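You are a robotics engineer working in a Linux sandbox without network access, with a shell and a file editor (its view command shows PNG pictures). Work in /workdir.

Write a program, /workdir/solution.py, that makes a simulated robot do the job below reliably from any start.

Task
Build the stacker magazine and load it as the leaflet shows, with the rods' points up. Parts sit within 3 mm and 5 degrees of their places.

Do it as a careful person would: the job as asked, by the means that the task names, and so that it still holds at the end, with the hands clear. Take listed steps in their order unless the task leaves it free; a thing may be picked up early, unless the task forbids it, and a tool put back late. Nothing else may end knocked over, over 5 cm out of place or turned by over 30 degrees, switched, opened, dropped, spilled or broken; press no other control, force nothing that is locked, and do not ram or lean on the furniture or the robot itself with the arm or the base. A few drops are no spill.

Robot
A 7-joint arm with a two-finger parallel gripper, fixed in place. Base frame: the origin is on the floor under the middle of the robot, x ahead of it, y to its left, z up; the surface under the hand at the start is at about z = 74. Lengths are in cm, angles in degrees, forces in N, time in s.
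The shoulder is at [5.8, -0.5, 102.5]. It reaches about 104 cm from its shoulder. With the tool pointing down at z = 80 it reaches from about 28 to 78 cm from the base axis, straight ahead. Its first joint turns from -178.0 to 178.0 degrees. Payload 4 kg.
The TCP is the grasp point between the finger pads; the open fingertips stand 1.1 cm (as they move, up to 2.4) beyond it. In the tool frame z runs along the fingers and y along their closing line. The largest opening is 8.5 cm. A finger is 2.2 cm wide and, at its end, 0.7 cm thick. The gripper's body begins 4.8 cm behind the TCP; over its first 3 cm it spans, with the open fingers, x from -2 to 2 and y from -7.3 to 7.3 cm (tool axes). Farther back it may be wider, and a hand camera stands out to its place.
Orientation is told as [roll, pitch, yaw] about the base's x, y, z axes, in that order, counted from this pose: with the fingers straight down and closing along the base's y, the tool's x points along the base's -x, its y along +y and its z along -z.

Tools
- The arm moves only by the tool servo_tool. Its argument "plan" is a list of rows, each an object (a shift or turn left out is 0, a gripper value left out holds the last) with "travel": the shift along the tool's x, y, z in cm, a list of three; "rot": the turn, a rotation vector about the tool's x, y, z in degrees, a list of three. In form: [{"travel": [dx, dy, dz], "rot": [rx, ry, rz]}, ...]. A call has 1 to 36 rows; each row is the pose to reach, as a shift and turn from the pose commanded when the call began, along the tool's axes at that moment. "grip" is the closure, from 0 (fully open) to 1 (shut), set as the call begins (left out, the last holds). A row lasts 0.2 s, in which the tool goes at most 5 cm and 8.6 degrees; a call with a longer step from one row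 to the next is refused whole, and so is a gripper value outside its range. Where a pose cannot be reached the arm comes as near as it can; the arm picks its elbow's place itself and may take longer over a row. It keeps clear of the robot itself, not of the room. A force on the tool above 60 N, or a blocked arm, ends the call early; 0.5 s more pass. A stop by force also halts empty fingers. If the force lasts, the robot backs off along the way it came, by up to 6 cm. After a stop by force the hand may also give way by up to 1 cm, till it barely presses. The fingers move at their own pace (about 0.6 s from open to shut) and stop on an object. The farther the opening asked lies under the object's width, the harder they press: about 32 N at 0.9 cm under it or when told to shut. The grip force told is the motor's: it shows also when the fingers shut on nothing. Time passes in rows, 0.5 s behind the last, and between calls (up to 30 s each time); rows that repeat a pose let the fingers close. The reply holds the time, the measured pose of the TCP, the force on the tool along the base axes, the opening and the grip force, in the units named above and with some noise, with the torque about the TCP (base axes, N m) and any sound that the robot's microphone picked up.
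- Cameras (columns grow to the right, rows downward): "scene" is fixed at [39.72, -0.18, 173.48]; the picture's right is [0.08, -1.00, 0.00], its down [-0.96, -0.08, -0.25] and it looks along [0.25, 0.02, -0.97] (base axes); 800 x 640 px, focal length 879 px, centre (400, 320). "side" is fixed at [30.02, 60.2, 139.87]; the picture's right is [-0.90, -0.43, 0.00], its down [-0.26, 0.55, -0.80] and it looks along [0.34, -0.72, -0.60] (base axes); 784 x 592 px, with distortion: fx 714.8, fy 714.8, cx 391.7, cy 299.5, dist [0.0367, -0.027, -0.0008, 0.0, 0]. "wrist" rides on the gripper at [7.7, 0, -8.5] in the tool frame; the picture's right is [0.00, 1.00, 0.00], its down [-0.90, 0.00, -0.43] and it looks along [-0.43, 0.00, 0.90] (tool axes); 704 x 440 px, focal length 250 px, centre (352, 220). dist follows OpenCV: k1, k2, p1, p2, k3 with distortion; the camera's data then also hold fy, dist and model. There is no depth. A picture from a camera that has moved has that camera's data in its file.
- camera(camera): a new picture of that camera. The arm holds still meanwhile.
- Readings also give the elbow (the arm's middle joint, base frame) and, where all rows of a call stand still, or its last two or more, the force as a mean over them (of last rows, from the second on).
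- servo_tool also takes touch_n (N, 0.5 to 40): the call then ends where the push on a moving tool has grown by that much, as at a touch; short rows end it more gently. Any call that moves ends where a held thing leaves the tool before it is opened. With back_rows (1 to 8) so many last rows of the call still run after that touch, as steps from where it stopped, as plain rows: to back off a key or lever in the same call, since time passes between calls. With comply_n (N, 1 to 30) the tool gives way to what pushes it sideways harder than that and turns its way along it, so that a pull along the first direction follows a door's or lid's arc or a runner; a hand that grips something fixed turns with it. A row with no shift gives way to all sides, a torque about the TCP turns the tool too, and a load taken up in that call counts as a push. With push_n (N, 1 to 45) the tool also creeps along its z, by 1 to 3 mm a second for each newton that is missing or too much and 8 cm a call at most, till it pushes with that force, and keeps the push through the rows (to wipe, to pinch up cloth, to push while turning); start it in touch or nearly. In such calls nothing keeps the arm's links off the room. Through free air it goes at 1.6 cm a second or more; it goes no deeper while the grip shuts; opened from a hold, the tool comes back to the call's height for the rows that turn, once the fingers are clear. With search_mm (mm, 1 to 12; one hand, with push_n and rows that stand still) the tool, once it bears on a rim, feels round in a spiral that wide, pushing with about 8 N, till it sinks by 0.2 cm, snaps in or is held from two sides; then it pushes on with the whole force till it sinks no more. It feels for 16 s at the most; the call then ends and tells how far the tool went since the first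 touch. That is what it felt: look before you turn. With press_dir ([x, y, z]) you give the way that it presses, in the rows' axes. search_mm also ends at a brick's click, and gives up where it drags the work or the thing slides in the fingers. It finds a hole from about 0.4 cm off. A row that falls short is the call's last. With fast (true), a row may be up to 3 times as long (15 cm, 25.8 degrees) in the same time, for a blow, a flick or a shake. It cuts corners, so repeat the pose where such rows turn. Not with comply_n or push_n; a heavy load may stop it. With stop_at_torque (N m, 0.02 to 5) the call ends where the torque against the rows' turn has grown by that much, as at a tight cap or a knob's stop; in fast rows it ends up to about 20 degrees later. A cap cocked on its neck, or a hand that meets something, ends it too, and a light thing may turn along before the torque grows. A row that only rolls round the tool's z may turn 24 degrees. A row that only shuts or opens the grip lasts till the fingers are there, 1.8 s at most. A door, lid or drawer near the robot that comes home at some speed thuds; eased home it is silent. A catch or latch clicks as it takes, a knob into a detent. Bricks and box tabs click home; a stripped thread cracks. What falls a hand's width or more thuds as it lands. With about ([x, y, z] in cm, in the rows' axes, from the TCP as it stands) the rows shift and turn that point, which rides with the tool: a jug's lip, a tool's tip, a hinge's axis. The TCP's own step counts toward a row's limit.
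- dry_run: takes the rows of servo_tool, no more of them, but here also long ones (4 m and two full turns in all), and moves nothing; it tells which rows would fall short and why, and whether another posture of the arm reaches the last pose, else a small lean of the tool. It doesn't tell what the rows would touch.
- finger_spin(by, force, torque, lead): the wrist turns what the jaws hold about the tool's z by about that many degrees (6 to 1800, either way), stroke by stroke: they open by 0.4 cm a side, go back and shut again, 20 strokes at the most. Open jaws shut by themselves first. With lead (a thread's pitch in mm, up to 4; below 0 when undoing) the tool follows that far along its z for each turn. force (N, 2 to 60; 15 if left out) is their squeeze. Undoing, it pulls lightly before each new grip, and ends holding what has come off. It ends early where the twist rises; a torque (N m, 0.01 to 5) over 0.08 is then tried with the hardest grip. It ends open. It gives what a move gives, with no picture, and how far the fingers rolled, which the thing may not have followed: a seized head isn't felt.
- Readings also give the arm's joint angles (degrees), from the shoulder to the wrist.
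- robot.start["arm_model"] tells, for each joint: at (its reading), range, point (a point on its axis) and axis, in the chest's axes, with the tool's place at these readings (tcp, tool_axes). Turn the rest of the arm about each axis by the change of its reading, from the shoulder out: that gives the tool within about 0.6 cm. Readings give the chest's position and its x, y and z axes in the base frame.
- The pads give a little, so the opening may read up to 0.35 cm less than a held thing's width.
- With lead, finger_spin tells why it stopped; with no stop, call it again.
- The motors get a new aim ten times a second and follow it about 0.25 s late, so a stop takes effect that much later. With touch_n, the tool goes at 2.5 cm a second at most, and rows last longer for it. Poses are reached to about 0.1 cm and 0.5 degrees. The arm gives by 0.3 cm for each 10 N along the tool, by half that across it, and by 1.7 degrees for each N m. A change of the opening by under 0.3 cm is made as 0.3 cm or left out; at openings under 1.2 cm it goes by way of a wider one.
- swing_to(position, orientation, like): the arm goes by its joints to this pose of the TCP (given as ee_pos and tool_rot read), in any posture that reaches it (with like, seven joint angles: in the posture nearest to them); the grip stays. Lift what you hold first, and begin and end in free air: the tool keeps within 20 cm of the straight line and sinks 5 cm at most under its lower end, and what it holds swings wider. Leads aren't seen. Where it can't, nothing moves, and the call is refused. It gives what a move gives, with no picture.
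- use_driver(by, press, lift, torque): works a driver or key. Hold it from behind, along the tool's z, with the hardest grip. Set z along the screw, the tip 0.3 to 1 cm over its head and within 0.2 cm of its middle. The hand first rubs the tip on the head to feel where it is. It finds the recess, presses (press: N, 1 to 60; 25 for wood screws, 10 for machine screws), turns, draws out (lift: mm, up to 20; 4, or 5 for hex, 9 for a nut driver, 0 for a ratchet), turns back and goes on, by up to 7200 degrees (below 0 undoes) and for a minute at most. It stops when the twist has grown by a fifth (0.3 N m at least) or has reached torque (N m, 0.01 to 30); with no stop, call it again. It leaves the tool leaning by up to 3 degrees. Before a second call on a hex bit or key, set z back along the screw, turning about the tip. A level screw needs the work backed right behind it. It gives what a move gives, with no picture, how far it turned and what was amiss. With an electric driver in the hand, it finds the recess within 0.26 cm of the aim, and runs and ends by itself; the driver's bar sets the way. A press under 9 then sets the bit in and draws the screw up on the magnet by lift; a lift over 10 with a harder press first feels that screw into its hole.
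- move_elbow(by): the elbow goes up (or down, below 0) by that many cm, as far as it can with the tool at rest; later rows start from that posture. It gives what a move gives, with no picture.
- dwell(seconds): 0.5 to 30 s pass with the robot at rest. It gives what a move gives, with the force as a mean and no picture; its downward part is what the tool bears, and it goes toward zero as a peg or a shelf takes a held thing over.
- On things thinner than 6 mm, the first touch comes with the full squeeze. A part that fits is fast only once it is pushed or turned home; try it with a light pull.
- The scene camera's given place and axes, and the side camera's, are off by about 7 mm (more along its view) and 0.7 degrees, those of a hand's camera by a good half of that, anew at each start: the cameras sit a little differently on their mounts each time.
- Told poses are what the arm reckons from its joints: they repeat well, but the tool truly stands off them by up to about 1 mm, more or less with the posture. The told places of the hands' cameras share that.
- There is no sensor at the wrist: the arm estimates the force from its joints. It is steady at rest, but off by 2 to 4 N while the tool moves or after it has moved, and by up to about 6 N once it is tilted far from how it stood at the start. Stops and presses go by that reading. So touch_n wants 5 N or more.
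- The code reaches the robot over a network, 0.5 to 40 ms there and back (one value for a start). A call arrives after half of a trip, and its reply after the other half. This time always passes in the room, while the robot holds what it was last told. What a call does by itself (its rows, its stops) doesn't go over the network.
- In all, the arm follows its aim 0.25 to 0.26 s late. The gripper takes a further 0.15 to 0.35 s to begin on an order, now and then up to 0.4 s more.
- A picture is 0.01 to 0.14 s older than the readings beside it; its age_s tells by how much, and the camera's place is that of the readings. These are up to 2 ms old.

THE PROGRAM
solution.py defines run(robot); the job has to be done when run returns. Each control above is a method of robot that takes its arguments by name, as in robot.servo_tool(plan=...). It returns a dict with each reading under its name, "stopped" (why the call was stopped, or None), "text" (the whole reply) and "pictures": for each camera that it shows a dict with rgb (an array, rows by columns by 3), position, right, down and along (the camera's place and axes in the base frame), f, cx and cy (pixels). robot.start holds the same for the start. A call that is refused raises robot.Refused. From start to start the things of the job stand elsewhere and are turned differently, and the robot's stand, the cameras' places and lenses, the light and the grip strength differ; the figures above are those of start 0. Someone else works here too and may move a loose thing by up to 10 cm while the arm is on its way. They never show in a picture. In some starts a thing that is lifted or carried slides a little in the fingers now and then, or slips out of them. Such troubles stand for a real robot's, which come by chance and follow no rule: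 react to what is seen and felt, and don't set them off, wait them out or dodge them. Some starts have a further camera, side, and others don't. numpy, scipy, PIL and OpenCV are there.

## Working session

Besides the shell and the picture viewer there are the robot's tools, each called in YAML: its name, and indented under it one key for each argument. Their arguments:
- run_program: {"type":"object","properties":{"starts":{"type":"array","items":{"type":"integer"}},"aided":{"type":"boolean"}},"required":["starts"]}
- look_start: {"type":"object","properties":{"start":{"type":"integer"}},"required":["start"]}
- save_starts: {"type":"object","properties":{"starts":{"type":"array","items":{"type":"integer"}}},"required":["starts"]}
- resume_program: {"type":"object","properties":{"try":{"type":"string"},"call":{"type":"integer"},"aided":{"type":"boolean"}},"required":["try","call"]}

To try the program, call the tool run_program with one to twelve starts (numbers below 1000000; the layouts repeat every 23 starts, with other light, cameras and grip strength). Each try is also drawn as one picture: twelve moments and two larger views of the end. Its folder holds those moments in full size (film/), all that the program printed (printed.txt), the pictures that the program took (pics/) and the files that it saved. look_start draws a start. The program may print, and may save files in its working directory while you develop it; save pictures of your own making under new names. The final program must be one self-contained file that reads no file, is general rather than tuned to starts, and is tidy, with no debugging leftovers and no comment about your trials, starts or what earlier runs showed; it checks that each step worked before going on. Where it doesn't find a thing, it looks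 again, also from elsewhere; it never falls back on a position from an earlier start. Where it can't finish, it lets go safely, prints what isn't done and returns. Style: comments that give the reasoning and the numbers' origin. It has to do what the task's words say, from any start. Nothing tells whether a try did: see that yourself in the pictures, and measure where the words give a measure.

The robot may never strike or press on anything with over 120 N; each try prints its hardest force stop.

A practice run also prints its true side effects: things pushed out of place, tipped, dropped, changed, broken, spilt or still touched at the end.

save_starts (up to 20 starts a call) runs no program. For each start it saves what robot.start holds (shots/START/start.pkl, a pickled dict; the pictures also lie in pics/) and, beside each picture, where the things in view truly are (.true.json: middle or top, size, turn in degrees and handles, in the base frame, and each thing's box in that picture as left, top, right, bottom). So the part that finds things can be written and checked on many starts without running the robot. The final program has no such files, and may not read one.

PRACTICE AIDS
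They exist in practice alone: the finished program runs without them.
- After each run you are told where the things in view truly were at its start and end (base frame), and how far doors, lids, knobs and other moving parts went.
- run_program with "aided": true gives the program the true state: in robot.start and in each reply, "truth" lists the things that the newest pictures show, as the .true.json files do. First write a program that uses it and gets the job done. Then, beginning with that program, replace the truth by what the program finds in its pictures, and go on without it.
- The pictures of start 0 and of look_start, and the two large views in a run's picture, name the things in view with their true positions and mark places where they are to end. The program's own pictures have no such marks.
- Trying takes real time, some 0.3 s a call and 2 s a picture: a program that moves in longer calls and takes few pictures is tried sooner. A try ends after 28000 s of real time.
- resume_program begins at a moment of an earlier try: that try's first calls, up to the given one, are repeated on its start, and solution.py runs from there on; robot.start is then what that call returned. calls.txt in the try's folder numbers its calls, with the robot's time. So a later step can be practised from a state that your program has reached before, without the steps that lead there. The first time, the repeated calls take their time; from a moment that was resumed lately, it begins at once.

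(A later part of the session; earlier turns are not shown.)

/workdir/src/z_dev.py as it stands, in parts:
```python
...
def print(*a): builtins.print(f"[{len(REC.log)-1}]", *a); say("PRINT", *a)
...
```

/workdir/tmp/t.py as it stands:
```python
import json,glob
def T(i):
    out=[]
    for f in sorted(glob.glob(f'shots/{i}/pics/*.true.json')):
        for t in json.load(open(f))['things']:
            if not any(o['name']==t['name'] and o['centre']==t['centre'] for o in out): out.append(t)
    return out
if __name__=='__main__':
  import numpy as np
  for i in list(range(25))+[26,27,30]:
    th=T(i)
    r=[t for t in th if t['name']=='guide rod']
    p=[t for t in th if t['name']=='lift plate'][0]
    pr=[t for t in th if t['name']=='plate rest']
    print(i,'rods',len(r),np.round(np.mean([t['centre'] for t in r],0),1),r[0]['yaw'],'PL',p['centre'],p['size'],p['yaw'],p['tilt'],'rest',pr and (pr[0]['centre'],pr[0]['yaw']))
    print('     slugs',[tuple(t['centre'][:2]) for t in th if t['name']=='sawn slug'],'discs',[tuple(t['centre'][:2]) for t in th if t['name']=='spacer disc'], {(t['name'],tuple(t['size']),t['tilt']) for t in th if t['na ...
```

```bash
cd /workdir && cat src/f_job.py src/z_dev.py
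```

```text
# --------------------------------------------------------------------------------------------
# The job
# --------------------------------------------------------------------------------------------

# Three ways to see the whole table in four pictures from 35 cm: x, heading and pitch of the hand.
SURVEYS = ((58, -90, 0), (62, 0, 25), (52, 90, 0))
# Views of the base from all sides tell the camera's mount from the base's place:
# shift from the base's middle, heading and pitch.
CALIBRATION = (((-1, 3), -90, 0), ((-11, 3), -90, 0), ((1, 0), 0, 20), ((-10, 0), 0, -15), ((-2, -3), 90, 0))
ATTEMPTS = 7


def steps():
    """The leaflet's steps: each part with its place in the base's frame."""
    for x, y in sorted(BASE_HOLES, key=lambda hole: -hole[1]):
        yield Thing(ROD, frame((x, y, ROD.height - BASE_HOLE_DEPTH)))
    top = PLATE.height
    yield Thing(PLATE, frame((0, 0, top)))
    for shape in (SLUG, DISC, SLUG):
        top += shape.height
        for x in POCKETS:
            yield Thing(shape, frame((x, 0, top)))


class Job:
    def __init__(self, robot):
        self.arm = Arm(robot)
        self.bench = Bench()
        self.surveys = cycle(SURVEYS)

    # ---- looking round

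    def look_round(self):
        """Four views of the table, each time from another side."""
        x, heading, pitch = next(self.surveys)
        views = []
        for y in sorted((-30, -8, 14, 36), reverse=bool(self.arm.pose[1, 3] > 3)):
            self.arm.travel(hand_at((x, y, 100), heading, pitch))
            views.append(self.arm.look())
        return views

    def get_bearings(self):
        """Finds the base, calibrates the camera on it, and then finds the rest."""
        arm, bench = self.arm, self.bench
        for _ in SURVEYS:
            views = self.look_round()
            for guess in spot(BASE, views, TABLE_Z + BASE.height, TABLE_MIDDLE, TABLE_HALF):
                _, base, support = calibrate(arm.mount, guess, views)
                if support > 0.75:      # the leaflet's grey panels reach 0.6
                    close = []
                    for shift, heading, pitch in CALIBRATION:
                        arm.travel(within_reach(hand_at(place_of(base.pose) + (*shift, 11), heading, pitch)))
                        close.append(arm.look())
                    base.pose = at_height(base.pose, self.feel_height(base))
                    arm.mount, bench.base, _ = calibrate(arm.mount, base, views + close, z_slack=0.01)
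                    bench.z = bench.base.pose[2, 3] - BASE.height
                    bench.take_stock(views)
                    return
        raise Unfinished("the base was not found")

    def feel_height(self, base):
        """Touches the base's top: the pictures alone leave its height open by 2 mm."""
        arm = self.arm
        hand = raised(hand_at(place_of(base.pose), 0), fingertip(4.0))
        arm.open_to(4.0)
        arm.travel(hand)
        arm.lower(raised(hand, 1.0))
        arm.lower(raised(hand, -0.8), step=0.15, touch=7.0)
        felt = arm.pose[2, 3] - fingertip(arm.opening)
        arm.rise()
        return felt if abs(felt - base.pose[2, 3]) < 0.6 else base.pose[2, 3]

    # ---- choosing poses

    def best_seat(self, held, place, obstacles):
        """The cost and the hand's pose that put a held thing into a place."""
        hands = [seat @ inv(held.pose) for seat in seats(held.shape, place)]
        # It does no harm if the hand is stopped 3 mm short.
        costs = [awkwardness(raised(hand, 0.3), held, HANDLING[held.shape].leave, obstacles, self.bench.z)
                 for hand in hands]
        return min(costs), hands[np.argmin(costs)]

    def best_grip(self, thing, place):
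        """The hand's pose in the thing's frame. If no grip allows to put it in its place, any that lifts it."""
        obstacles = self.bench.obstacles(but=thing)
        options = []
        for cost, grip in grips(thing.shape):
            held = Thing(thing.shape, inv(grip))
            cost += awkwardness(thing.pose @ grip, held, HANDLING[thing.shape].take, obstacles, self.bench.z)
            if cost < np.inf:
                options.append((cost, grip, held))
        if not options:
            raise Mishap(f"the {thing.shape.name} can't be reached")
        options.sort(key=lambda option: option[0])
        for cost, grip, held in options[:40]:
            if cost < options[0][0] + 1.5 and self.best_seat(held, place, obstacles)[0] < np.inf:
                return grip
        return options[0][1]

    # ---- taking

    def choose(self, shape):
        """The nearest part of a shape, so that the way to the farther ones gets clear."""
        bench = self.bench
        things = [thing for thing in bench.loose if thing.shape is shape]
        if shape is ROD and bench.rack:
            things += map(bench.rod_in, bench.slots)
        if not things:
            raise Mishap(f"no {shape.name} is in sight")
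        return min(things, key=lambda thing: norm(place_of(thing.pose) - SHOULDER))

    def sight(self, thing, views):
        """Updates the pose of the thing that is to be taken, and tells by how far that changed it."""
        bench, before = self.bench, thing.pose
        if thing.shape is ROD:
            slot = inv(bench.rack.pose) @ thing.pose
            seen = bench.refresh(bench.rack, views)
            thing.pose = bench.rack.pose @ slot
        else:
            seen = bench.refresh(thing, views)
        if not seen:
            raise Mishap(f"the {thing.shape.name} is not where it was")
        hull = thing.shape.hull()
        return norm(carry(thing.pose, hull) - carry(before, hull), axis=1).max()

    def take(self, part):
        arm, bench, shape = self.arm, self.bench, part.shape
        thing = self.choose(shape)
        arm.rise()
        arm.open_to(HANDLING[shape].take)
        for _ in range(4):
            grip = self.best_grip(thing, bench.base.pose @ part.pose)
            arm.travel(thing.pose @ grip)
            views = [arm.look()]
            if self.sight(thing, views) > 0.8:
                continue
            if shape is ROD:        # the hand is only just above its point already
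                break
            if arm.lower(raised(thing.pose @ grip, HANDLING[shape].depths[0] + 1.8)) > 0.5:
                raise Mishap("something is in the hand's way")
            views.append(arm.look())
            if self.sight(thing, views[1:]) < 0.8 and self.sight(thing, views) < 0.8:
                break
        else:
            raise Mishap(f"the {shape.name} is not seen well")
        hand = thing.pose @ grip
        arm.move(at_height(hand, arm.aim[2, 3]))
        if arm.lower(hand) > 0.3:
            raise Mishap(f"the fingers don't get round the {shape.name}")
        arm.open_to(0.0)
        if shape is ROD:
            bench.slots = [slot for slot in bench.slots if apart(bench.rod_in(slot).pose, thing.pose) > 1]
        bench.loose = [other for other in bench.loose if other is not thing]
        if abs(arm.opening - shape.width) > 0.4:    # the pads give by up to 0.35 cm
            raise Mishap(f"the fingers did not shut on the {shape.name}")
        arm.held = Thing(shape, inv(arm.pose) @ thing.pose)
        arm.held.pose[1, 3] = 0     # the pads have centred it
        arm.move(raised(arm.aim, 3.0), step=1.0)

    # ---- putting

    def check_hold(self, view):
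        """Updates the held thing's pose in the hand, in case that it has slid."""
        held = self.arm.held
        guess = Thing(ROD_TIP if held.shape is ROD else held.shape, view.hand @ held.pose)
        if held.shape is ROD:
            found, support = fit(guess, [view], (0.3, 0.3, 0, 0, 0, 0), 0.25)
        else:
            found, support = recognise([guess], [view])
            if support > SEEN:
                held.pose = inv(view.hand) @ found.pose
        return support, place_of(inv(view.hand) @ found.pose)

    def line_up(self, hand):
        """Looks at the held thing and at the base, from above the seat or as near as both show."""
        arm, bench = self.arm, self.bench
        # A slug or a disc hides the base's one end, so the other has to be in the picture.
        # The plate hides all that is under it.
        middle = place_of(bench.base.pose) + 3 * hand[:3, 0]
        shifts = [(-11, 0, 0), (-6, 0, 22), (-14, 8, 22)]
        lookouts = [within_reach(lifted(placed(hand, middle + shift), arm.held)) for shift in shifts]
        if arm.held.shape is not PLATE:
            lookouts.insert(0, hand if arm.held.shape is ROD else placed(hand, middle))
        for lookout in lookouts:
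            arm.travel(lookout)
            view = arm.look()
            self.check_hold(view)
            view.hide(carry(view.hand @ arm.held.pose, arm.held.shape.hull()))
            if bench.refresh(bench.base, [view]):
                return
        raise Mishap("the base is not where it was")

    def put(self, part):
        """Puts the held thing into its place. Tells False if it had to be set aside instead."""
        arm, bench = self.arm, self.bench

        def seat():
            return self.best_seat(arm.held, bench.base.pose @ part.pose, bench.obstacles())

        for _ in range(3):
            cost, hand = seat()
            if cost < np.inf:
                self.line_up(hand)
                cost, hand = seat()
            if cost == np.inf:
                self.set_aside()
                return False
            arm.travel(hand)
            if self.insert(hand):
                arm.open_to(HANDLING[part.shape].leave)
                arm.rise()
                return True
        raise Mishap(f"the {part.shape.name} does not go in")

    def insert(self, hand):
        """Lowers the held thing to its seat; where it bears on a rim, it feels for the way in."""
        arm = self.arm
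        if arm.held.shape is ROD and arm.lower(raised(hand, BASE_HOLE_DEPTH + 0.8)) > 0.5:
            return False
        if arm.lower(raised(hand, -0.2), step=0.25) > 0.55:
            arm.feel_for_hole()
            if arm.pose[2, 3] - hand[2, 3] > 0.35:
                arm.lower(at_height(arm.aim, hand[2, 3] - 0.2), step=0.25)
        return arm.pose[2, 3] - hand[2, 3] < 0.35

    def set_aside(self):
        """Puts the held thing down on the bare table, where the hand can take it upright."""
        arm, bench, held = self.arm, self.bench, self.arm.held
        arm.rise()
        obstacles = bench.obstacles()
        places = [place for place in bench.free_places(held.shape) if 40 < norm(place[:2, 3]) < 68]
        for place in sorted(places, key=lambda place: apart(place, arm.aim))[:60]:
            cost, hand = self.best_seat(held, place, obstacles)
            if cost < np.inf:
                arm.travel(hand)
                arm.lower(raised(hand, 1.0))
                arm.lower(raised(hand, -0.2), step=0.2, touch=6.0)
                bench.loose.append(Thing(held.shape, place))
                arm.open_to(HANDLING[held.shape].take)
                arm.rise()
                return
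        raise Unfinished(f"there is no room to put down the {held.shape.name}")

    def is_seated(self, part, view):
        shape = ROD_TIP if part.shape is ROD else part.shape
        place = self.bench.base.pose @ part.pose
        slack = (0.3, 0.3, 0, 0, 0, 0) if shape is ROD_TIP else (0.3, 0.3, 0.5, 0, 0, 0)
        found, support = fit(Thing(shape, place), [view], slack, 0.25)
        return support > 0.5 and apart(found.pose, place) < 0.4 and abs(found.pose[2, 3] - place[2, 3]) < 0.5

    # ---- the steps

    def add(self, part):
        """Fetches a part and fits it; after a mishap it looks round and tries again."""
        arm, bench = self.arm, self.bench
        for _ in range(ATTEMPTS):
            try:
                self.take(part)
                if not self.put(part):
                    continue
                if self.is_seated(part, arm.look()):
                    return
                raise Mishap(f"the {part.shape.name} is not seen in its place")
            except Mishap as mishap:
                print(f"{mishap}; looking again")
            if arm.held:
                self.set_aside()
            else:
                arm.open_to(HANDLING[part.shape].take)
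            bench.take_stock(self.look_round())
        raise Unfinished(f"a {part.shape.name} could not be fitted")

    def withdraw(self):
        self.arm.rise()
        self.arm.travel(within_reach(at_height(self.arm.aim, 100)))


def run(robot):
    job = Job(robot)
    to_do = list(steps())
    try:
        job.get_bearings()
        while to_do:
            job.add(to_do[0])
            job.bench.fitted.append(to_do.pop(0))
        print("The magazine is built and loaded.")
    except (Unfinished, Mishap, robot.Refused) as why:
        print(f"Stopped: {why}. Not fitted: {', '.join(part.shape.name for part in to_do)}.")
    job.withdraw()

# ---- development wrapper
import pickle, time, traceback
np.set_printoptions(suppress=True, precision=2, linewidth=170)
class Rec:
    def __init__(s, robot):
        s.r = robot; s.start = robot.start; s.Refused = robot.Refused; s.t = 0; s.truth = []
        s.log = [("start", {}, s.strip(robot.start))]
    def strip(s, rep):
        d = {k: v for k, v in rep.items() if k != "pictures"}
        d["pictures"] = {c: {k: v for k, v in p.items() if k != "rgb"} for c, p in (rep.get("pictures") or {}).items()}
        return d
    def __getattr__(s, n):
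        def f(**kw):
            rep = getattr(s.r, n)(**kw); s.log.append((n, kw, s.strip(rep))); s.t = rep.get("t", s.t)
            if rep.get("truth") is not None and n == "camera": s.truth = rep["truth"]
            if rep.get("stopped") and "as much as was asked" not in rep["stopped"]: say("STOP", rep["stopped"][:170])
            return rep
        return f
REC = None
import builtins
OUT = open("log.txt", "w")
def say(*a): builtins.print(f"[{len(REC.log)-1:3d} {REC.t:4.0f}]" if REC else "", *a, file=OUT, flush=True)
def print(*a): builtins.print(f"[{len(REC.log)-1}]", *a); say("PRINT", *a)
def show(x):
    if isinstance(x, Thing): return f"{x.shape.name}@{show(x.pose)}"
    if isinstance(x, np.ndarray) and x.shape == (4, 4): return f"{place_of(x)}h{heading_of(x):.0f}l{lean_of(x):.1f}"
    if isinstance(x, (tuple, list)): return "(" + ", ".join(map(show, x)) + ")"
    if isinstance(x, (float, np.floating)): return f"{x:.2f}"
    if isinstance(x, (View, Job, Arm, Bench)): return "."
    if isinstance(x, Shape): return x.name
    if isinstance(x, np.ndarray) and x.size > 9: return "."
    return str(x)
def trace(owner, name, post=None, args=True):
    old = getattr(owner, name, None) if owner else globals().get(name)
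    if old is None: return
    def new(*a, **k):
        r = old(*a, **k)
        say(name, " ".join(s for s in map(show, a) if s.strip("(., )")) if args else "", "->", show(r), post(*a) if post else "")
        return r
    setattr(owner, name, new) if owner else globals().__setitem__(name, new)
_rec = recognise
def recognise(g, v, *a):
    r = _rec(g, v, *a); global LAST; LAST = r[1]; return r
def true_near(name, p):
    c = [t for t in REC.truth if t["name"].endswith(name.split()[-1])]
    if not c: return ""
    t = min(c, key=lambda t: norm(np.array(t["centre"]) - p))
    return f"TRUE {t['centre']} y{t['yaw']} t{t['tilt']}"
def held_truth(job, *a):
    h = job.arm.held; p = job.arm.pose @ h.pose @ frame((0, 0, -h.shape.height / 2))
    return f"held {show(h.pose)} mid {place_of(p)} " + true_near(h.shape.name, place_of(p))
trace(None, "calibrate", args=False)
trace(Job, "feel_height")
trace(Job, "get_bearings", lambda j: np.save("mount.npy", j.arm.mount))
trace(Bench, "take_stock", lambda b, v: show(b.loose) + show(b.rack), args=False)
trace(Bench, "refresh", lambda b, t, v: f"sup {LAST:.2f} " + true_near(t.shape.name, place_of(t.pose)))
trace(Job, "best_grip", args=False)
trace(Job, "check_hold", held_truth)
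trace(Job, "is_seated")
trace(Job, "set_aside")
trace(Arm, "feel_for_hole", lambda a: [l for l in REC.log[-1][2]["text"].split("\n") if "first touch" in l])
trace(Job, "insert", lambda j, h: show(j.arm.pose))
_run = run
def run(robot):
    global REC
    REC = Rec(robot); t0 = time.process_time()
    try: _run(REC)
    except Exception: print(traceback.format_exc())
    finally:
        pickle.dump(REC.log, open("calls.pkl", "wb")); say("cpu", time.process_time() - t0)
```

```bash
cd /workdir && ls runs runs/010_start3 runs/010_start3/pics | head -80; cat tmp/rp.py tmp/sub.py tmp/off.py; cat runs/010_start3/log.txt | cut -c1-220 | head -90
```

```text
runs:
003_start21
004_start1
005_start1
006_start1
007_start1
008_start115
008_start116
008_start117
008_start118
008_start119
008_start120
008_start121
008_start122
008_start123
008_start124
008_start125
008_start126
009_start0
009_start1
009_start2
010_start1
010_start10
010_start11
010_start15
010_start21
010_start3

runs/010_start3:
calls.pkl
calls.txt
film
film.png
log.txt
mount.npy
pics
printed.txt
solution.py

runs/010_start3/pics:
000_scene.json
000_scene.png
000_side.json
000_side.png
000_wrist.json
000_wrist.png
002_wrist.json
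002_wrist.png
004_wrist.json
004_wrist.png
007_wrist.json
007_wrist.png
009_wrist.json
009_wrist.png
012_wrist.json
012_wrist.png
014_wrist.json
014_wrist.png
017_wrist.json
017_wrist.png
019_wrist.json
019_wrist.png
021_wrist.json
021_wrist.png
032_wrist.json
032_wrist.png
041_wrist.json
041_wrist.png
049_wrist.json
049_wrist.png
052_wrist.json
052_wrist.png
061_wrist.json
061_wrist.png
068_wrist.json
068_wrist.png
072_wrist.json
072_wrist.png
080_wrist.json
080_wrist.png
exec(open('/workdir/tmp/off.py').read())
import os
class Run:
    def __init__(s,name,cal=True):
        s.d='/workdir/runs/'+name; s.log=pickle.load(open(s.d+'/calls.pkl','rb')); s.shots=[i for i,l in enumerate(s.log) if l[0]=='camera']
        st=s.log[0][2]; s.mount=told_mount({'pictures':st['pictures'],'rep':st})
        if os.path.exists(s.d+'/mount.npy'): s.mount=np.load(s.d+'/mount.npy')
        elif cal:
            V=[s.view(i) for i in s.shots[:9]]; g=spot(BASE,V[:4],76.6,TABLE_MIDDLE,TABLE_HALF)[0]; s.mount,s.base,r=calibrate(s.mount,g,V); np.save(s.d+'/mount.npy',s.mount)
    def rep(s,i):
        while 'ee_pos' not in s.log[i][2]: i-=1
        return s.log[i][2]
    def view(s,i):
        p=dict(s.log[i][2]['pictures']['wrist']); p['rgb']=cv2.imread(sorted(glob.glob(s.d+'/pics/*_wrist.png'))[-len(s.shots):][s.shots.index(i)])[...,::-1]
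        r=s.rep(i); return View(p,hand_from(r),r['gripper_width'],s.mount)
    def truth(s,i): return s.log[i][2].get('truth') or []
def P(t): return f"{place_of(t.pose)} h{heading_of(t.pose):.1f} l{lean_of(t.pose):.1f}"
def sub(p,a,b):
    p='/workdir/src/'+p if '/' not in p else p
    s=open(p).read(); assert s.count(a)==1,(p,a,s.count(a)); open(p,'w').write(s.replace(a,b))
import sys,pickle,glob,json,time,numpy as np,cv2
np.set_printoptions(suppress=True,precision=2,linewidth=170)
src=''.join(open(f).read() for f in sorted(glob.glob('/workdir/src/[a-f]_*.py')))
import types
S=types.ModuleType('S'); sys.modules['S']=S; exec(compile(src,'S','exec'),S.__dict__)
globals().update({k:v for k,v in S.__dict__.items() if not k.startswith('__')})
def hand_from(rep):
    p=frame(rep['ee_pos']); p[:3,:3]=Rotation.from_euler('xyz',rep['tool_rot'],degrees=True).as_matrix()@np.diag([-1,1,-1]); return p
def told_mount(l):
    p=l['pictures']['wrist']; c=frame(p['position']); c[:3,:3]=np.transpose([p[a] for a in('right','down','along')]); return inv(hand_from(l['rep']))@c
def views_of(log,mount=None):
    log=[l for l in log if 'wrist' in l['pictures']]
    if mount is None: mount=told_mount(log[0])
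    return [View(l['pictures']['wrist'],hand_from(l['rep']),l['rep']['gripper_width'],mount) for l in log]
def draw(view,things,sc=2,mask=False):
    im=view.rgb[...,::-1].copy()
    if mask: im[...,2]+=60*(1-view.clear)
    im=cv2.resize(np.clip(im,0,255).astype('u1'),None,fx=sc,fy=sc,interpolation=cv2.INTER_CUBIC)
    for t in things:
        for u in view.pixels(carry(t.pose,view.rim(t)[0])):
            if abs(u).max()<2000: cv2.circle(im,tuple(np.round((u+.5)*sc-.5).astype(int)),1,(255,0,255),-1)
    return im
[  8    8] calibrate  -> ([ 7.84 -0.01 -7.82]h90l26.0, base@[74.67  4.58 76.66]h-90l0.0, 1.00) 
[ 23   35] feel_height base@[74.67  4.58 76.66]h-90l0.0 -> 76.64 
[ 23   35] calibrate  -> ([ 7.15 -0.08 -7.93]h90l25.7, base@[74.62  5.06 76.61]h-90l0.0, 0.91) 
[ 23   35] take_stock  -> None (lift plate@[64.05  4.44 76.01]h-96l0.0, slug@[ 65.69 -12.76  75.71]h-0l2.2, slug@[ 87.4  -20.65  75.74]h-0l1.6, slug@[ 65.31 -25.46  75.66]h-0l2.6, slug@[53.32 10.54 76.01]h0l0.0, spacer d
[ 23   35] get_bearings  -> None None
[ 24   41] best_grip  -> [ 0.17 -0.17 -1.14]h135l10.0 
[ 26   45] refresh rod block@[60.45 25.25 77.01]h-77l0.0 -> True sup 0.66 TRUE [60.3, 25.2, 75.5] y-77.0 t0
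[ 33   54] check_hold  -> (0.00, [ 0.44 -0.   -1.1 ]) held [ 0.44  0.   -1.1 ]h135l10.0 mid [76.38 10.33 88.68] TRUE [76.3, 10.3, 88.7] y-120.0 t1
[ 33   54] refresh base@[74.61  5.04 76.61]h-90l0.0 -> True sup 1.00 TRUE [74.5, 5.0, 75.3] y-90.0 t0
[ 36   62] insert [76.18 10.17 82.25]h15l10.0 -> True [76.19 10.16 82.29]h15l9.8
[ 39   64] is_seated rod@[-5.2  1.8  6.8]h0l0.0 -> True 
[ 40   65] best_grip  -> [ 0.17 -0.17 -1.14]h135l10.0 
[ 42   67] refresh rod block@[60.44 25.31 77.01]h-77l0.0 -> True sup 0.88 TRUE [60.3, 25.2, 75.5] y-77.0 t0
[ 49   76] check_hold  -> (0.00, [ 0.44  0.   -1.13]) held [ 0.44  0.   -1.13]h134l10.1 mid [76.35  5.02 88.68] TRUE [76.2, 5.0, 88.6] y-105.0 t0
[ 49   76] refresh base@[74.64  5.   76.61]h-90l0.0 -> True sup 1.00 TRUE [74.5, 5.0, 75.3] y-90.0 t0
[ 52   83] insert [76.24  4.88 82.21]h30l10.1 -> True [76.25  4.89 82.22]h30l10.1
[ 55   85] is_seated rod@[0.  1.8 6.8]h0l0.0 -> True 
[ 56   86] best_grip  -> [ 0.06 -0.23 -1.14]h105l10.0 
[ 58   89] refresh rod block@[60.39 25.37 77.01]h-77l0.0 -> True sup 0.94 TRUE [60.3, 25.2, 75.5] y-77.0 t0
[ 65   98] check_hold  -> (0.00, [ 0.45  0.   -1.1 ]) held [ 0.45  0.   -1.1 ]h105l10.3 mid [76.52 -0.21 88.71] TRUE [76.4, -0.2, 88.7] y-90.0 t0
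[ 65   98] refresh base@[74.64  5.   76.61]h-90l0.0 -> True sup 1.00 TRUE [74.5, 5.0, 75.3] y-90.0 t0
[ 68  105] insert [76.2  -0.26 82.24]h15l10.3 -> True [76.22 -0.25 82.25]h15l10.4
[ 71  107] is_seated rod@[5.2 1.8 6.8]h0l0.0 -> True 
[ 72  108] best_grip  -> [ 0.   0.  -1.3]h150l0.0 
[ 74  111] refresh rod block@[60.44 25.3  77.01]h-77l0.0 -> True sup 0.77 TRUE [60.3, 25.2, 75.5] y-77.0 t0
[ 81  120] check_hold  -> (0.85, [-0.05 -0.02 -1.31]) held [ 0.01  0.   -1.31]h150l0.3 mid [72.79 10.23 88.74] TRUE [72.7, 10.2, 88.7] y-135.0 t0
[ 81  120] refresh base@[74.59  5.02 76.61]h-90l0.0 -> True sup 1.00 TRUE [74.5, 5.0, 75.3] y-90.0 t0
[ 84  128] insert [72.78 10.21 82.1 ]h15l0.3 -> True [72.8  10.24 82.11]h15l0.4
[ 87  130] is_seated rod@[-5.2 -1.8  6.8]h0l0.0 -> True 
[ 88  131] best_grip  -> [ 0.   0.  -1.3]h150l0.0 
[ 90  134] refresh rod block@[60.4  25.28 77.01]h-77l0.0 -> True sup 0.94 TRUE [60.3, 25.2, 75.5] y-77.0 t0
[ 97  144] check_hold  -> (1.00, [-0.04 -0.02 -1.21]) held [-0.01  0.   -1.21]h150l0.1 mid [72.76  5.07 88.75] TRUE [72.7, 5.1, 88.7] y-150.0 t0
[ 97  144] refresh base@[74.64  5.01 76.61]h-90l0.0 -> True sup 0.96 TRUE [74.5, 5.0, 75.3] y-90.0 t0
[101  169] feel_for_hole  -> None ['the tool went since the first touch: [-0.06, 0.19, -0.04]']
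[101  169] insert [72.85  5.01 82.2 ]h-0l0.1 -> True [72.8   5.21 82.19]h-0l1.6
[103  172] PRINT the arm was stopped on its way; looking again
[113  182] take_stock  -> None (lift plate@[64.    4.42 75.75]h-96l0.3, slug@[ 87.17 -20.74  76.01]h0l0.0, slug@[ 65.28 -25.59  75.83]h-0l2.3, slug@[ 65.64 -12.88  75.68]h-0l2.1, slug@[53.22 10.53 75.7 ]h0l4.5, spacer di
[114  188] best_grip  -> [ 0.   0.  -1.3]h105l0.0 
[116  192] refresh rod block@[60.37 25.3  77.01]h-77l0.0 -> True sup 1.00 TRUE [60.3, 25.2, 75.5] y-77.0 t0
[123  201] check_hold  -> (1.00, [ 0.03 -0.04 -1.28]) held [ 0.08  0.   -1.28]h105l0.1 mid [72.78  5.06 88.79] TRUE [72.7, 5.1, 88.8] y-105.0 t0
[123  201] refresh base@[74.62  5.04 76.61]h-90l0.0 -> True sup 0.96 TRUE [74.5, 5.0, 75.3] y-90.0 t0
[125  203] insert [72.74  5.04 82.13]h-0l0.1 -> False [72.83  4.98 90.74]h-0l0.3
[128  205] check_hold  -> (1.00, [ 0.01 -0.04 -1.28]) held [ 0.08  0.   -1.28]h105l0.1 mid [72.69  5.13 88.85] TRUE [72.6, 5.1, 88.8] y-105.0 t0
[128  205] refresh base@[74.6   5.01 76.61]h-90l0.0 -> True sup 0.97 TRUE [74.5, 5.0, 75.3] y-90.0 t0
[130  207] insert [72.71  5.01 82.13]h-0l0.1 -> False [72.71  5.   90.75]h-0l0.3
[133  209] check_hold  -> (1.00, [ 0.01 -0.04 -1.28]) held [ 0.08  0.   -1.28]h105l0.1 mid [72.71  5.02 88.79] TRUE [72.6, 5.0, 88.8] y-105.0 t0
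[133  209] refresh base@[74.61  5.01 76.61]h-90l0.0 -> True sup 0.96 TRUE [74.5, 5.0, 75.3] y-90.0 t0
[135  211] insert [72.73  5.02 82.13]h-0l0.1 -> False [72.8   5.03 90.73]h-0l0.3
[135  211] PRINT the rod does not go in; looking again
[141  222] set_aside  -> None 
[149  231] take_stock  -> None (lift plate@[64.09  4.41 76.01]h-97l0.0, slug@[ 87.25 -20.79  76.1 ]h0l2.2, slug@[ 65.31 -25.59  76.01]h0l0.0, slug@[ 65.68 -12.93  76.01]h0l0.0, slug@[53.36 10.55 76.01]h0l0.0, spacer disc
[149  231] PRINT no rod is in sight; looking again
[159  248] take_stock  -> None (lift plate@[64.03  4.47 76.01]h-96l0.0, slug@[ 65.62 -12.8   76.01]h0l0.0, slug@[ 65.3  -25.48  75.76]h-0l2.7, slug@[ 87.14 -20.63  76.01]h0l0.0, slug@[53.31 10.55 76.01]h0l0.0, spacer dis
[159  248] PRINT no rod is in sight; looking again
[168  263] take_stock  -> None (lift plate@[64.02  4.39 75.84]h-96l0.3, slug@[ 87.14 -20.81  76.01]h0l0.0, slug@[ 65.24 -25.54  76.01]h0l0.0, slug@[ 65.62 -12.94  75.86]h0l1.5, slug@[53.24 10.51 75.77]h-0l2.8, spacer dis
[168  263] PRINT no rod is in sight; looking again
[177  277] take_stock  -> None (lift plate@[64.28  4.27 75.05]h-97l13.5, slug@[ 65.67 -12.94  76.01]h0l0.0, slug@[ 65.32 -25.6   76.01]h0l0.0, slug@[ 87.34 -20.8   76.01]h0l0.0, slug@[53.37 10.58 76.01]h0l0.0, spacer dis
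[177  277] PRINT no rod is in sight; looking again
[187  294] take_stock  -> None (lift plate@[64.1   4.57 75.69]h-97l0.8, slug@[ 65.62 -12.85  76.01]h0l0.0, slug@[ 87.18 -20.69  76.01]h0l0.0, slug@[ 65.31 -25.53  76.01]h0l0.0, slug@[53.34 10.54 76.01]h0l0.0, spacer disc
[187  294] PRINT no rod is in sight; looking again
[196  310] take_stock  -> None (lift plate@[64.04  4.45 75.82]h-96l0.1, slug@[ 87.2  -20.76  76.01]h0l0.0, slug@[ 65.29 -25.5   76.01]h0l0.0, slug@[ 65.66 -12.92  76.01]h0l0.0, slug@[53.26 10.58 75.75]h-0l2.6, spacer dis
[196  310] PRINT Stopped: a rod could not be fitted. Not fitted: rod, rod, lift plate, slug, slug, spacer disc, spacer disc, slug, slug.
[197  316] cpu 43.676782294000006
```

```bash
cd /workdir && python tmp/t.py 2>/dev/null | cut -c1-250 | head -50; cat shots/0/pics/*wrist.true.json | head -c 1500
```

```text
0 rods 6 [72.5 21.  78.9] -93.0 PL [53.6, -17.0, 74.4] [20.0, 5.7, 0.8] -176.0 0 rest ([52.5, 0.0, 74.6], -90.0)
     slugs [(75.6, 5.0), (75.6, -6.4), (41.9, 1.2), (51.5, -27.2)] discs [(76.8, -13.9), (76.1, -22.3)] set() set()
1 rods 6 [60.4 31.  78.9] -101.0 PL [72.2, 2.8, 74.4] [20.0, 5.7, 0.8] -78.0 0 rest ([47.5, 5.0, 74.6], -90.0)
     slugs [(42.4, -13.8), (41.6, -25.6), (51.5, -15.3), (72.8, -18.6)] discs [(60.9, -18.7), (59.3, -27.0)] set() {'magazine base'}
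2 rods 6 [58.6 30.8 78.9] -122.0 PL [41.0, 6.9, 75.6] [20.0, 5.7, 0.8] -97.0 0 rest []
     slugs [(40.4, -11.7), (51.7, -12.5), (38.9, -24.3), (57.8, -28.6)] discs [(63.1, -5.9), (62.1, -14.2)] set() {'magazine base', 'rod block'}
3 rods 6 [60.3 25.2 78.9] -77.0 PL [63.9, 4.5, 75.6] [20.0, 5.7, 0.8] -96.0 0 rest ([63.9, 4.5, 74.6], -96.0)
     slugs [(53.2, 10.5), (65.5, -12.8), (87.1, -20.6), (65.2, -25.5)] discs [(77.5, -12.9), (74.7, -20.7)] set() {'magazine base'}
4 rods 6 [54.  21.3 78.9] -53.0 PL [50.5, 0.5, 75.1] [20.0, 5.7, 0.8] -122.0 4 rest ([52.5, 0.0, 74.6], -90.0)
     slugs [(60.3, -16.3), (78.1, -2.7), (45.9, -28.3), (50.5, -19.4)] discs [(72.1, -16.4), (76.1, -23.8)] set() {'magazine base', 'rod block'}
5 rods 6 [49.9 34.7 78.9] -98.0 PL [46.0, 10.7, 75.6] [20.0, 5.7, 0.8] -79.0 0 rest []
     slugs [(46.4, -7.3), (52.5, -31.2), (56.3, -8.7), (49.4, -19.3)] discs [(65.5, -11.3), (65.0, -19.6)] set() {'magazine base', 'rod block'}
6 rods 6 [65.1 32.  78.9] -89.0 PL [55.9, 10.8, 75.6] [20.0, 5.7, 0.8] 85.0 0 rest ([57.5, 10.0, 74.6], -90.0)
     slugs [(81.4, 5.4), (83.4, 18.0), (55.5, -13.4), (82.9, -11.6)] discs [(71.2, -11.4), (70.0, -19.7)] set() {'magazine base'}
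7 rods 6 [62.3 32.1 78.9] -89.0 PL [54.6, 12.3, 75.2] [20.0, 5.7, 0.8] 53.0 5 rest ([57.0, 9.9, 74.6], -91.0)
     slugs [(53.2, -3.1), (81.9, 13.4), (65.8, -11.5), (60.5, -27.2)] discs [(76.5, -10.0), (80.4, -17.4)] set() {'magazine base'}
8 rods 6 [49.4 22.1 78.9] -79.0 PL [44.2, -5.2, 74.4] [20.0, 5.7, 0.8] 93.0 0 rest ([52.5, 0.0, 74.6], -90.0)
     slugs [(54.8, -32.8), (79.4, 3.3), (85.0, -25.6), (53.6, -15.6)] discs [(76.5, -15.5), (77.2, -23.9)] set() {'magazine base', 'rod block'}
9 rods 6 [58.2 37.  78.9] -72.0 PL [49.2, 11.3, 75.6] [20.0, 5.7, 0.8] -89.0 0 rest ([49.2, 11.3, 74.6], -89.0)
     slugs [(71.4, 13.0), (41.0, 13.7), (77.0, -10.7), (44.2, -11.7)] discs [(54.8, -6.8), (53.4, -15.1)] set() {'magazine base'}
10 rods 6 [70.1 32.8 78.9] -59.0 PL [54.4, 0.8, 75.6] [20.0, 5.7, 0.8] -93.0 0 rest ([54.4, 0.8, 74.6], -93.0)
     slugs [(53.0, 21.3), (77.6, 5.7), (44.0, 4.8), (60.1, -14.9)] discs [(70.9, -10.5), (73.9, -18.3)] set() set()
11 rods 6 [48.4 35.1 78.9] -84.0 PL [39.2, 4.6, 75.4] [20.0, 5.7, 0.8] -80.0 12 rest ([42.5, 10.0, 74.6], -90.0)
     slugs [(40.4, -10.2), (70.4, 3.4), (68.4, -10.1), (55.1, -26.7)] discs [(52.9, -7.2), (48.7, -14.5)] set() {'magazine base', 'rod block'}
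12 rods 6 [51.2 28.6 78.9] -118.0 PL [43.0, 3.3, 75.6] [20.0, 5.7, 0.8] -102.0 0 rest []
     slugs [(72.3, 3.1), (55.0, -26.6), (54.6, -12.6), (71.4, -33.3)] discs [(63.4, -18.0), (63.7, -26.4)] set() set()
13 rods 6 [60.  32.5 78.9] -129.0 PL [44.1, 6.2, 75.6] [20.0, 5.7, 0.8] -86.0 0 rest []
     slugs [(72.6, -21.4), (38.5, -9.2), (54.1, -10.0), (74.0, -9.9)] discs [(62.5, -6.4), (63.7, -14.7)] set() {'rod block'}
14 rods 6 [49.5 36.4 78.9] -85.0 PL [43.8, 14.8, 75.6] [20.0, 5.7, 0.8] -92.0 0 rest ([43.8, 14.8, 74.6], -92.0)
     slugs [(67.1, 9.1), (35.1, 4.3), (43.1, -17.4), (41.3, -6.7)] discs [(71.8, -1.7), (71.0, -10.1)] set() {'magazine base'}
15 rods 6 [56.6 26.3 78.9] -63.0 PL [80.8, 10.3, 74.4] [20.0, 5.7, 0.8] -99.0 0 rest ([57.5, 5.0, 74.6], -90.0)
     slugs [(60.5, -12.4), (58.4, -31.8), (50.4, -20.1), (60.9, -22.1)] discs [(73.6, -11.7), (77.0, -19.4)] set() {'rod block'}
16 rods 6 [65.7 29.8 78.9] -95.0 PL [51.3, 31.3, 74.4] [20.0, 5.7, 0.8] -87.0 0 rest ([52.5, 10.0, 74.6], -90.0)
     slugs [(82.9, -10.7), (76.2, 12.3), (42.3, -7.8), (54.0, -27.0)] discs [(71.1, -6.4), (66.0, -13.1)] set() set()
17 rods 6 [52.6 27.6 78.9] -89.0 PL [40.4, -4.3, 74.4] [20.0, 5.7, 0.8] -95.0 0 rest []
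     slugs [(59.3, -32.9), (71.8, -16.1), (53.8, -14.8), (78.4, -26.6)] discs [(61.2, -11.5), (61.1, -19.9)] set() {'rod block'}
18 rods 6 [64.8 40.5 78.9] -73.0 PL [41.1, 20.2, 74.4] [20.0, 5.7, 0.8] 87.0 0 rest ([47.5, 15.0, 74.6], -90.0)
     slugs [(45.0, 0.5), (77.5, -11.0), (54.4, -16.3), (72.2, 16.2)] discs [(66.8, -5.7), (69.3, -13.7)] set() {'magazine base', 'rod block'}
19 rods 6 [54.  36.5 78.9] -95.0 PL [44.3, 17.3, 75.1] [20.0, 5.7, 0.8] -72.0 4 rest ([47.7, 18.3, 74.6], -86.0)
     slugs [(41.5, -0.7), (56.6, -20.8), (48.0, -18.9), (50.3, -7.1)] discs [(66.3, -6.4), (64.2, -14.6)] set() {'magazine base', 'rod block'}
20 rods 6 [64.1 24.1 78.9] -91.0 PL [50.5, 15.5, 75.1] [20.0, 5.7, 0.8] 110.0 4 rest ([52.5, 0.0, 74.6], -90.0)
     slugs [(62.2, -26.1), (54.9, -35.1), (77.4, -8.3), (80.9, -17.2)] discs [(69.8, -22.7), (71.0, -31.1)] set() {'magazine base'}
21 rods 6 [51.1 21.  78.9] -93.0 PL [39.4, 7.3, 75.3] [20.0, 5.7, 0.8] 76.0 18 rest ([43.1, -0.3, 74.6], -89.0)
     slugs [(51.9, -32.7), (37.9, -16.5), (38.9, -28.4), (67.9, -24.2)] discs [(59.9, -16.0), (60.7, -24.3)] set() {'magazine base'}
22 rods 6 [61.8 30.8 78.9] -118.0 PL [44.0, 4.5, 75.1] [20.0, 5.7, 0.8] 123.0 4 rest ([47.5, 5.0, 74.6], -90.0)
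     slugs [(48.5, -11.9), (56.5, -16.5), (47.4, -20.3), (44.2, -28.6)] discs [(67.6, -11.8), (68.0, -20.1)] set() {'magazine base', 'rod block'}
23 rods 6 [72.5 21.  78.9] -93.0 PL [53.6, -17.0, 74.4] [20.0, 5.7, 0.8] -176.0 0 rest ([52.5, 0.0, 74.6], -90.0)
     slugs [(75.6, 5.0), (75.6, -6.4), (41.9, 1.2), (51.5, -27.2)] discs [(76.8, -13.9), (76.1, -22.3)] set() set()
24 rods 6 [60.4 31.  78.9] -101.0 PL [72.2, 2.9, 74.4] [20.0, 5.7, 0.8] -78.0 0 rest []
     slugs [(42.4, -13.8), (41.6, -25.6), (51.5, -15.3), (72.8, -18.6)] discs [(60.9, -18.7), (59.3, -27.0)] set() set()
{"time_s": 0.0, "things": [{"name": "guide rod", "centre": [70.4, 25.8, 78.9], "size": [1.2, 1.2, 8.6], "yaw": -93.0, "tilt": 0, "foot_top_z": [74.6, 83.2], "box": [635, 283, 680, 313]}, {"name": "guide rod", "centre": [70.1, 21.2, 78.9], "size": [1.2, 1.2, 8.6], "yaw": -93.0, "tilt": 0, "foot_top_z": [74.6, 83.2], "box": [611, 282, 653, 311]}, {"name": "guide rod", "centre": [69.9, 16.6, 78.9], "size": [1.2, 1.2, 8.6], "yaw": -93.0, "tilt": 0, "foot_top_z": [74.6, 83.2], "box": [587, 280, 626, 310]}, {"name": "guide rod", "centre": [75.2, 25.5, 78.9], "size": [1.2, 1.2, 8.6], "yaw": -93.0, "tilt": 0, "foot_top_z": [74.6, 83.2], "box": [624, 303, 663, 333]}, {"name": "guide rod", "centre": [74.9, 20.9, 78.9], "size": [1.2, 1.2, 8.6], "yaw": -93.0, "tilt": 0, "foot_top_z": [74.6, 83.2], "box": [599, 301, 637, 332]}, {"name": "guide rod", "centre": [74.7, 16.3, 78.9], "size": [1.2, 1.2, 8.6], "yaw": -93.0, "tilt": 0, "foot_top_z": [74.6, 83.2], "box": [576, 300, 611, 331]}, {"name": "lift plate", "centre": [53.6, -17.0, 74.4], "size": [20.0, 5.7, 0.8], "yaw": -176.0, "tilt": 0, "foot_top_z": [74.0, 74.8], "box": [400, 132, 440, 248]}, {"name": "sawn slug", "centre": [75.6, 5.0, 75.0], "size": [5.0,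 5.0, 2.0], "yaw": 140.0, "tilt": 0, "foot_top_z": [74.0, 76.0], "box": [501, 286, 530, 312]}, {"name": "sawn slug", "centre": [75.6, -6.4, 75.0], "size": [5.0, 5.0, 2.0], "yaw": -113.0, "tilt": 0, "foot_top_z": [74.0, 76.0]}, {"name": "spacer disc", "centre": [76.8, -13.9, 75.6], "si
```

```bash
cd /workdir && cat > tmp/c.py <<'E'
import sys,pickle,numpy as np
np.set_printoptions(suppress=True,precision=2,linewidth=170)
L=pickle.load(open('/workdir/runs/'+sys.argv[1]+'/calls.pkl','rb'))
for i in range(int(sys.argv[2]),int(sys.argv[3])+1):
    n,kw,r=L[i]
    k={a:b for a,b in kw.items() if a!='plan'}
    if n=='camera': print(i,'camera'); continue
    p=kw.get('plan')
    print(i,n,k,(len(p),np.round(p[-1]['travel'],2),np.round(p[-1]['rot'],1)) if p else '', '->',r['t'],r['ee_pos'],r['tool_rot'],'F',r['contact_force'],'w',r['gripper_width'],r['gripper_force'],(r['stopped'] or '')[:90])
    if len(sys.argv)>4: print('    ',r['text'][:900].replace('\n',' | '))
E
python tmp/c.py 010_start3 97 103; python tmp/c.py 010_start3 101 101 t; for s in 10 15; do grep -n -B3 -A1 "slipped" runs/010_start$s/log.txt | cut -c1-200; done
```

```text
97 camera
98 servo_tool {} (1, array([ 0.06,  0.01, -0.01]), array([-0.,  0.,  0.])) -> 145.3 [72.9, 5.04, 91.92] [0.1, -0.2, 179.7] F [-0.8, 0.1, -2.2] w 1.21 27.7 
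99 servo_tool {'touch_n': 8.0} (15, array([ 0.  , -0.01,  7.1 ]), array([-0.,  0., -0.])) -> 148.9 [72.87, 5.03, 84.78] [0.1, -0.2, 179.7] F [-0.4, 1.0, -0.5] w 1.21 27.6 
100 servo_tool {'touch_n': 8.0} (12, array([ 0. , -0. ,  2.8]), array([-0., -0., -0.])) -> 151.0 [72.87, 5.06, 83.78] [0.1, -0.2, 179.7] F [-0.4, 0.3, -1.0] w 1.21 28.1 stopped in row 8: the force on the tool changed by as much as was asked; the commanded pos
101 servo_tool {'push_n': 10.0, 'search_mm': 5.0, 'press_dir': [0.0034906514152237317, -0.0017453177327606349, 0.9999923845803572]} (3, array([-0., -0.,  0.]), array([-0., -0.,  0.])) -> 169.1 [72.8, 5.21, 82.19] [1.5, -0.6, 179.7] F [-3.7, -9.3, 8.1] w 1.17 27.6 
102 servo_tool {'grip': 0.7176470588235294} (1, array([ 0., -0.,  0.]), array([ 0., -0., -0.])) -> 170.6 [72.79, 5.2, 82.18] [1.5, -0.6, 179.7] F [-0.6, 0.4, -0.5] w 2.42 0.1 
103 servo_tool {} (2, array([-0.05,  0.13, -4.82]), array([ 0., -0., -0.])) -> 172.4 [72.74, 6.14, 86.35] [0.4, -0.5, -179.8] F [-0.7, -0.7, -1.3] w 2.42 0.1 
101 servo_tool {'push_n': 10.0, 'search_mm': 5.0, 'press_dir': [0.0034906514152237317, -0.0017453177327606349, 0.9999923845803572]} (3, array([-0., -0.,  0.]), array([-0., -0.,  0.])) -> 169.1 [72.8, 5.21, 82.19] [1.5, -0.6, 179.7] F [-3.7, -9.3, 8.1] w 1.17 27.6 
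     t: 169.1 | ee_pos: [72.8, 5.21, 82.19] | tool_rot: [1.5, -0.6, 179.7] | contact_force: [-3.7, -9.3, 8.1] | mean force: [-0.69, -0.7, 6.05] | torque: [-0.58, 0.02, -0.11] | gripper_width: 1.17 | gripper_force: 27.6 | joint angles: [3.5, 62.6, -4.7, 43.9, 5.8, 74.4, -7.6] | elbow: [43.3, 1.79, 121.91] | joints allow a turn about the tool's z of: [180.0, -200.0] | the tool went since the first touch: [-0.06, 0.19, -0.04] | chest position: [-0.03, -0.0, 102.48] | chest axes: [[1.0, 0.0, 0.0003], [0.0, 1.0, 0.0002], [-0.0003, -0.0002, 1.0]]
6-[ 24   41] best_grip  -> [-0.17 -0.17 -1.14]h45l10.0 
7-[ 26   43] refresh rod block@[70.12 32.86 76.97]h-59l0.0 -> True sup 0.75 TRUE [70.1, 32.8, 75.5] y-59.0 t0
8-[ 31   50] STOP stopped in row 3: the held thing left the tool; the commanded pose is now the measured one
9:[ 31   50] PRINT the rod slipped out of the fingers; looking again
10-[ 40   57] take_stock  -> None (lift plate@[54.56  0.76 75.82]h-92l0.3, slug@[53.08 21.43 75.59]h0l1.1, slug@[77.78  5.64 75.85]h0l0.5, slug@[ 60.23 -14.92  75.83]h0l1.1, slug@[44.04  4.77 75.78]h0
--
17-[ 57   86] best_grip  -> [-0.06 -0.23 -1.14]h75l10.0 
18-[ 59   88] refresh rod block@[70.13 32.88 76.97]h-59l0.0 -> True sup 0.88 TRUE [70.1, 32.8, 75.5] y-59.0 t0
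19-[ 64   96] STOP stopped in row 3: the held thing left the tool; the commanded pose is now the measured one
20:[ 64   96] PRINT the rod slipped out of the fingers; looking again
21-[ 73  106] take_stock  -> None (lift plate@[54.55  0.83 75.86]h-92l0.8, slug@[ 60.2  -14.83  75.97]h0l0.0, slug@[77.76  5.74 75.97]h0l0.0, slug@[53.08 21.37 75.97]h0l0.0, slug@[44.13  4.9  75.97]h0
24-[ 73  116] best_grip  -> [ 0.   0.  -1.3]h150l0.0 
25-[ 75  120] refresh rod block@[56.7 26.3 76.9]h-63l0.0 -> True sup 1.00 TRUE [56.7, 26.3, 75.5] y-63.0 t0
26-[ 80  127] STOP stopped in row 3: the held thing left the tool; the commanded pose is now the measured one
27:[ 80  127] PRINT the rod slipped out of the fingers; looking again
28-[ 89  136] take_stock  -> None (lift plate@[80.85 10.34 74.7 ]h-99l0.0, slug@[ 60.95 -22.07  75.9 ]h0l0.0, slug@[ 60.57 -12.29  75.9 ]h0l0.0, slug@[ 58.52 -31.77  75.9 ]h0l0.0, slug@[ 50.46 -19.97 
```

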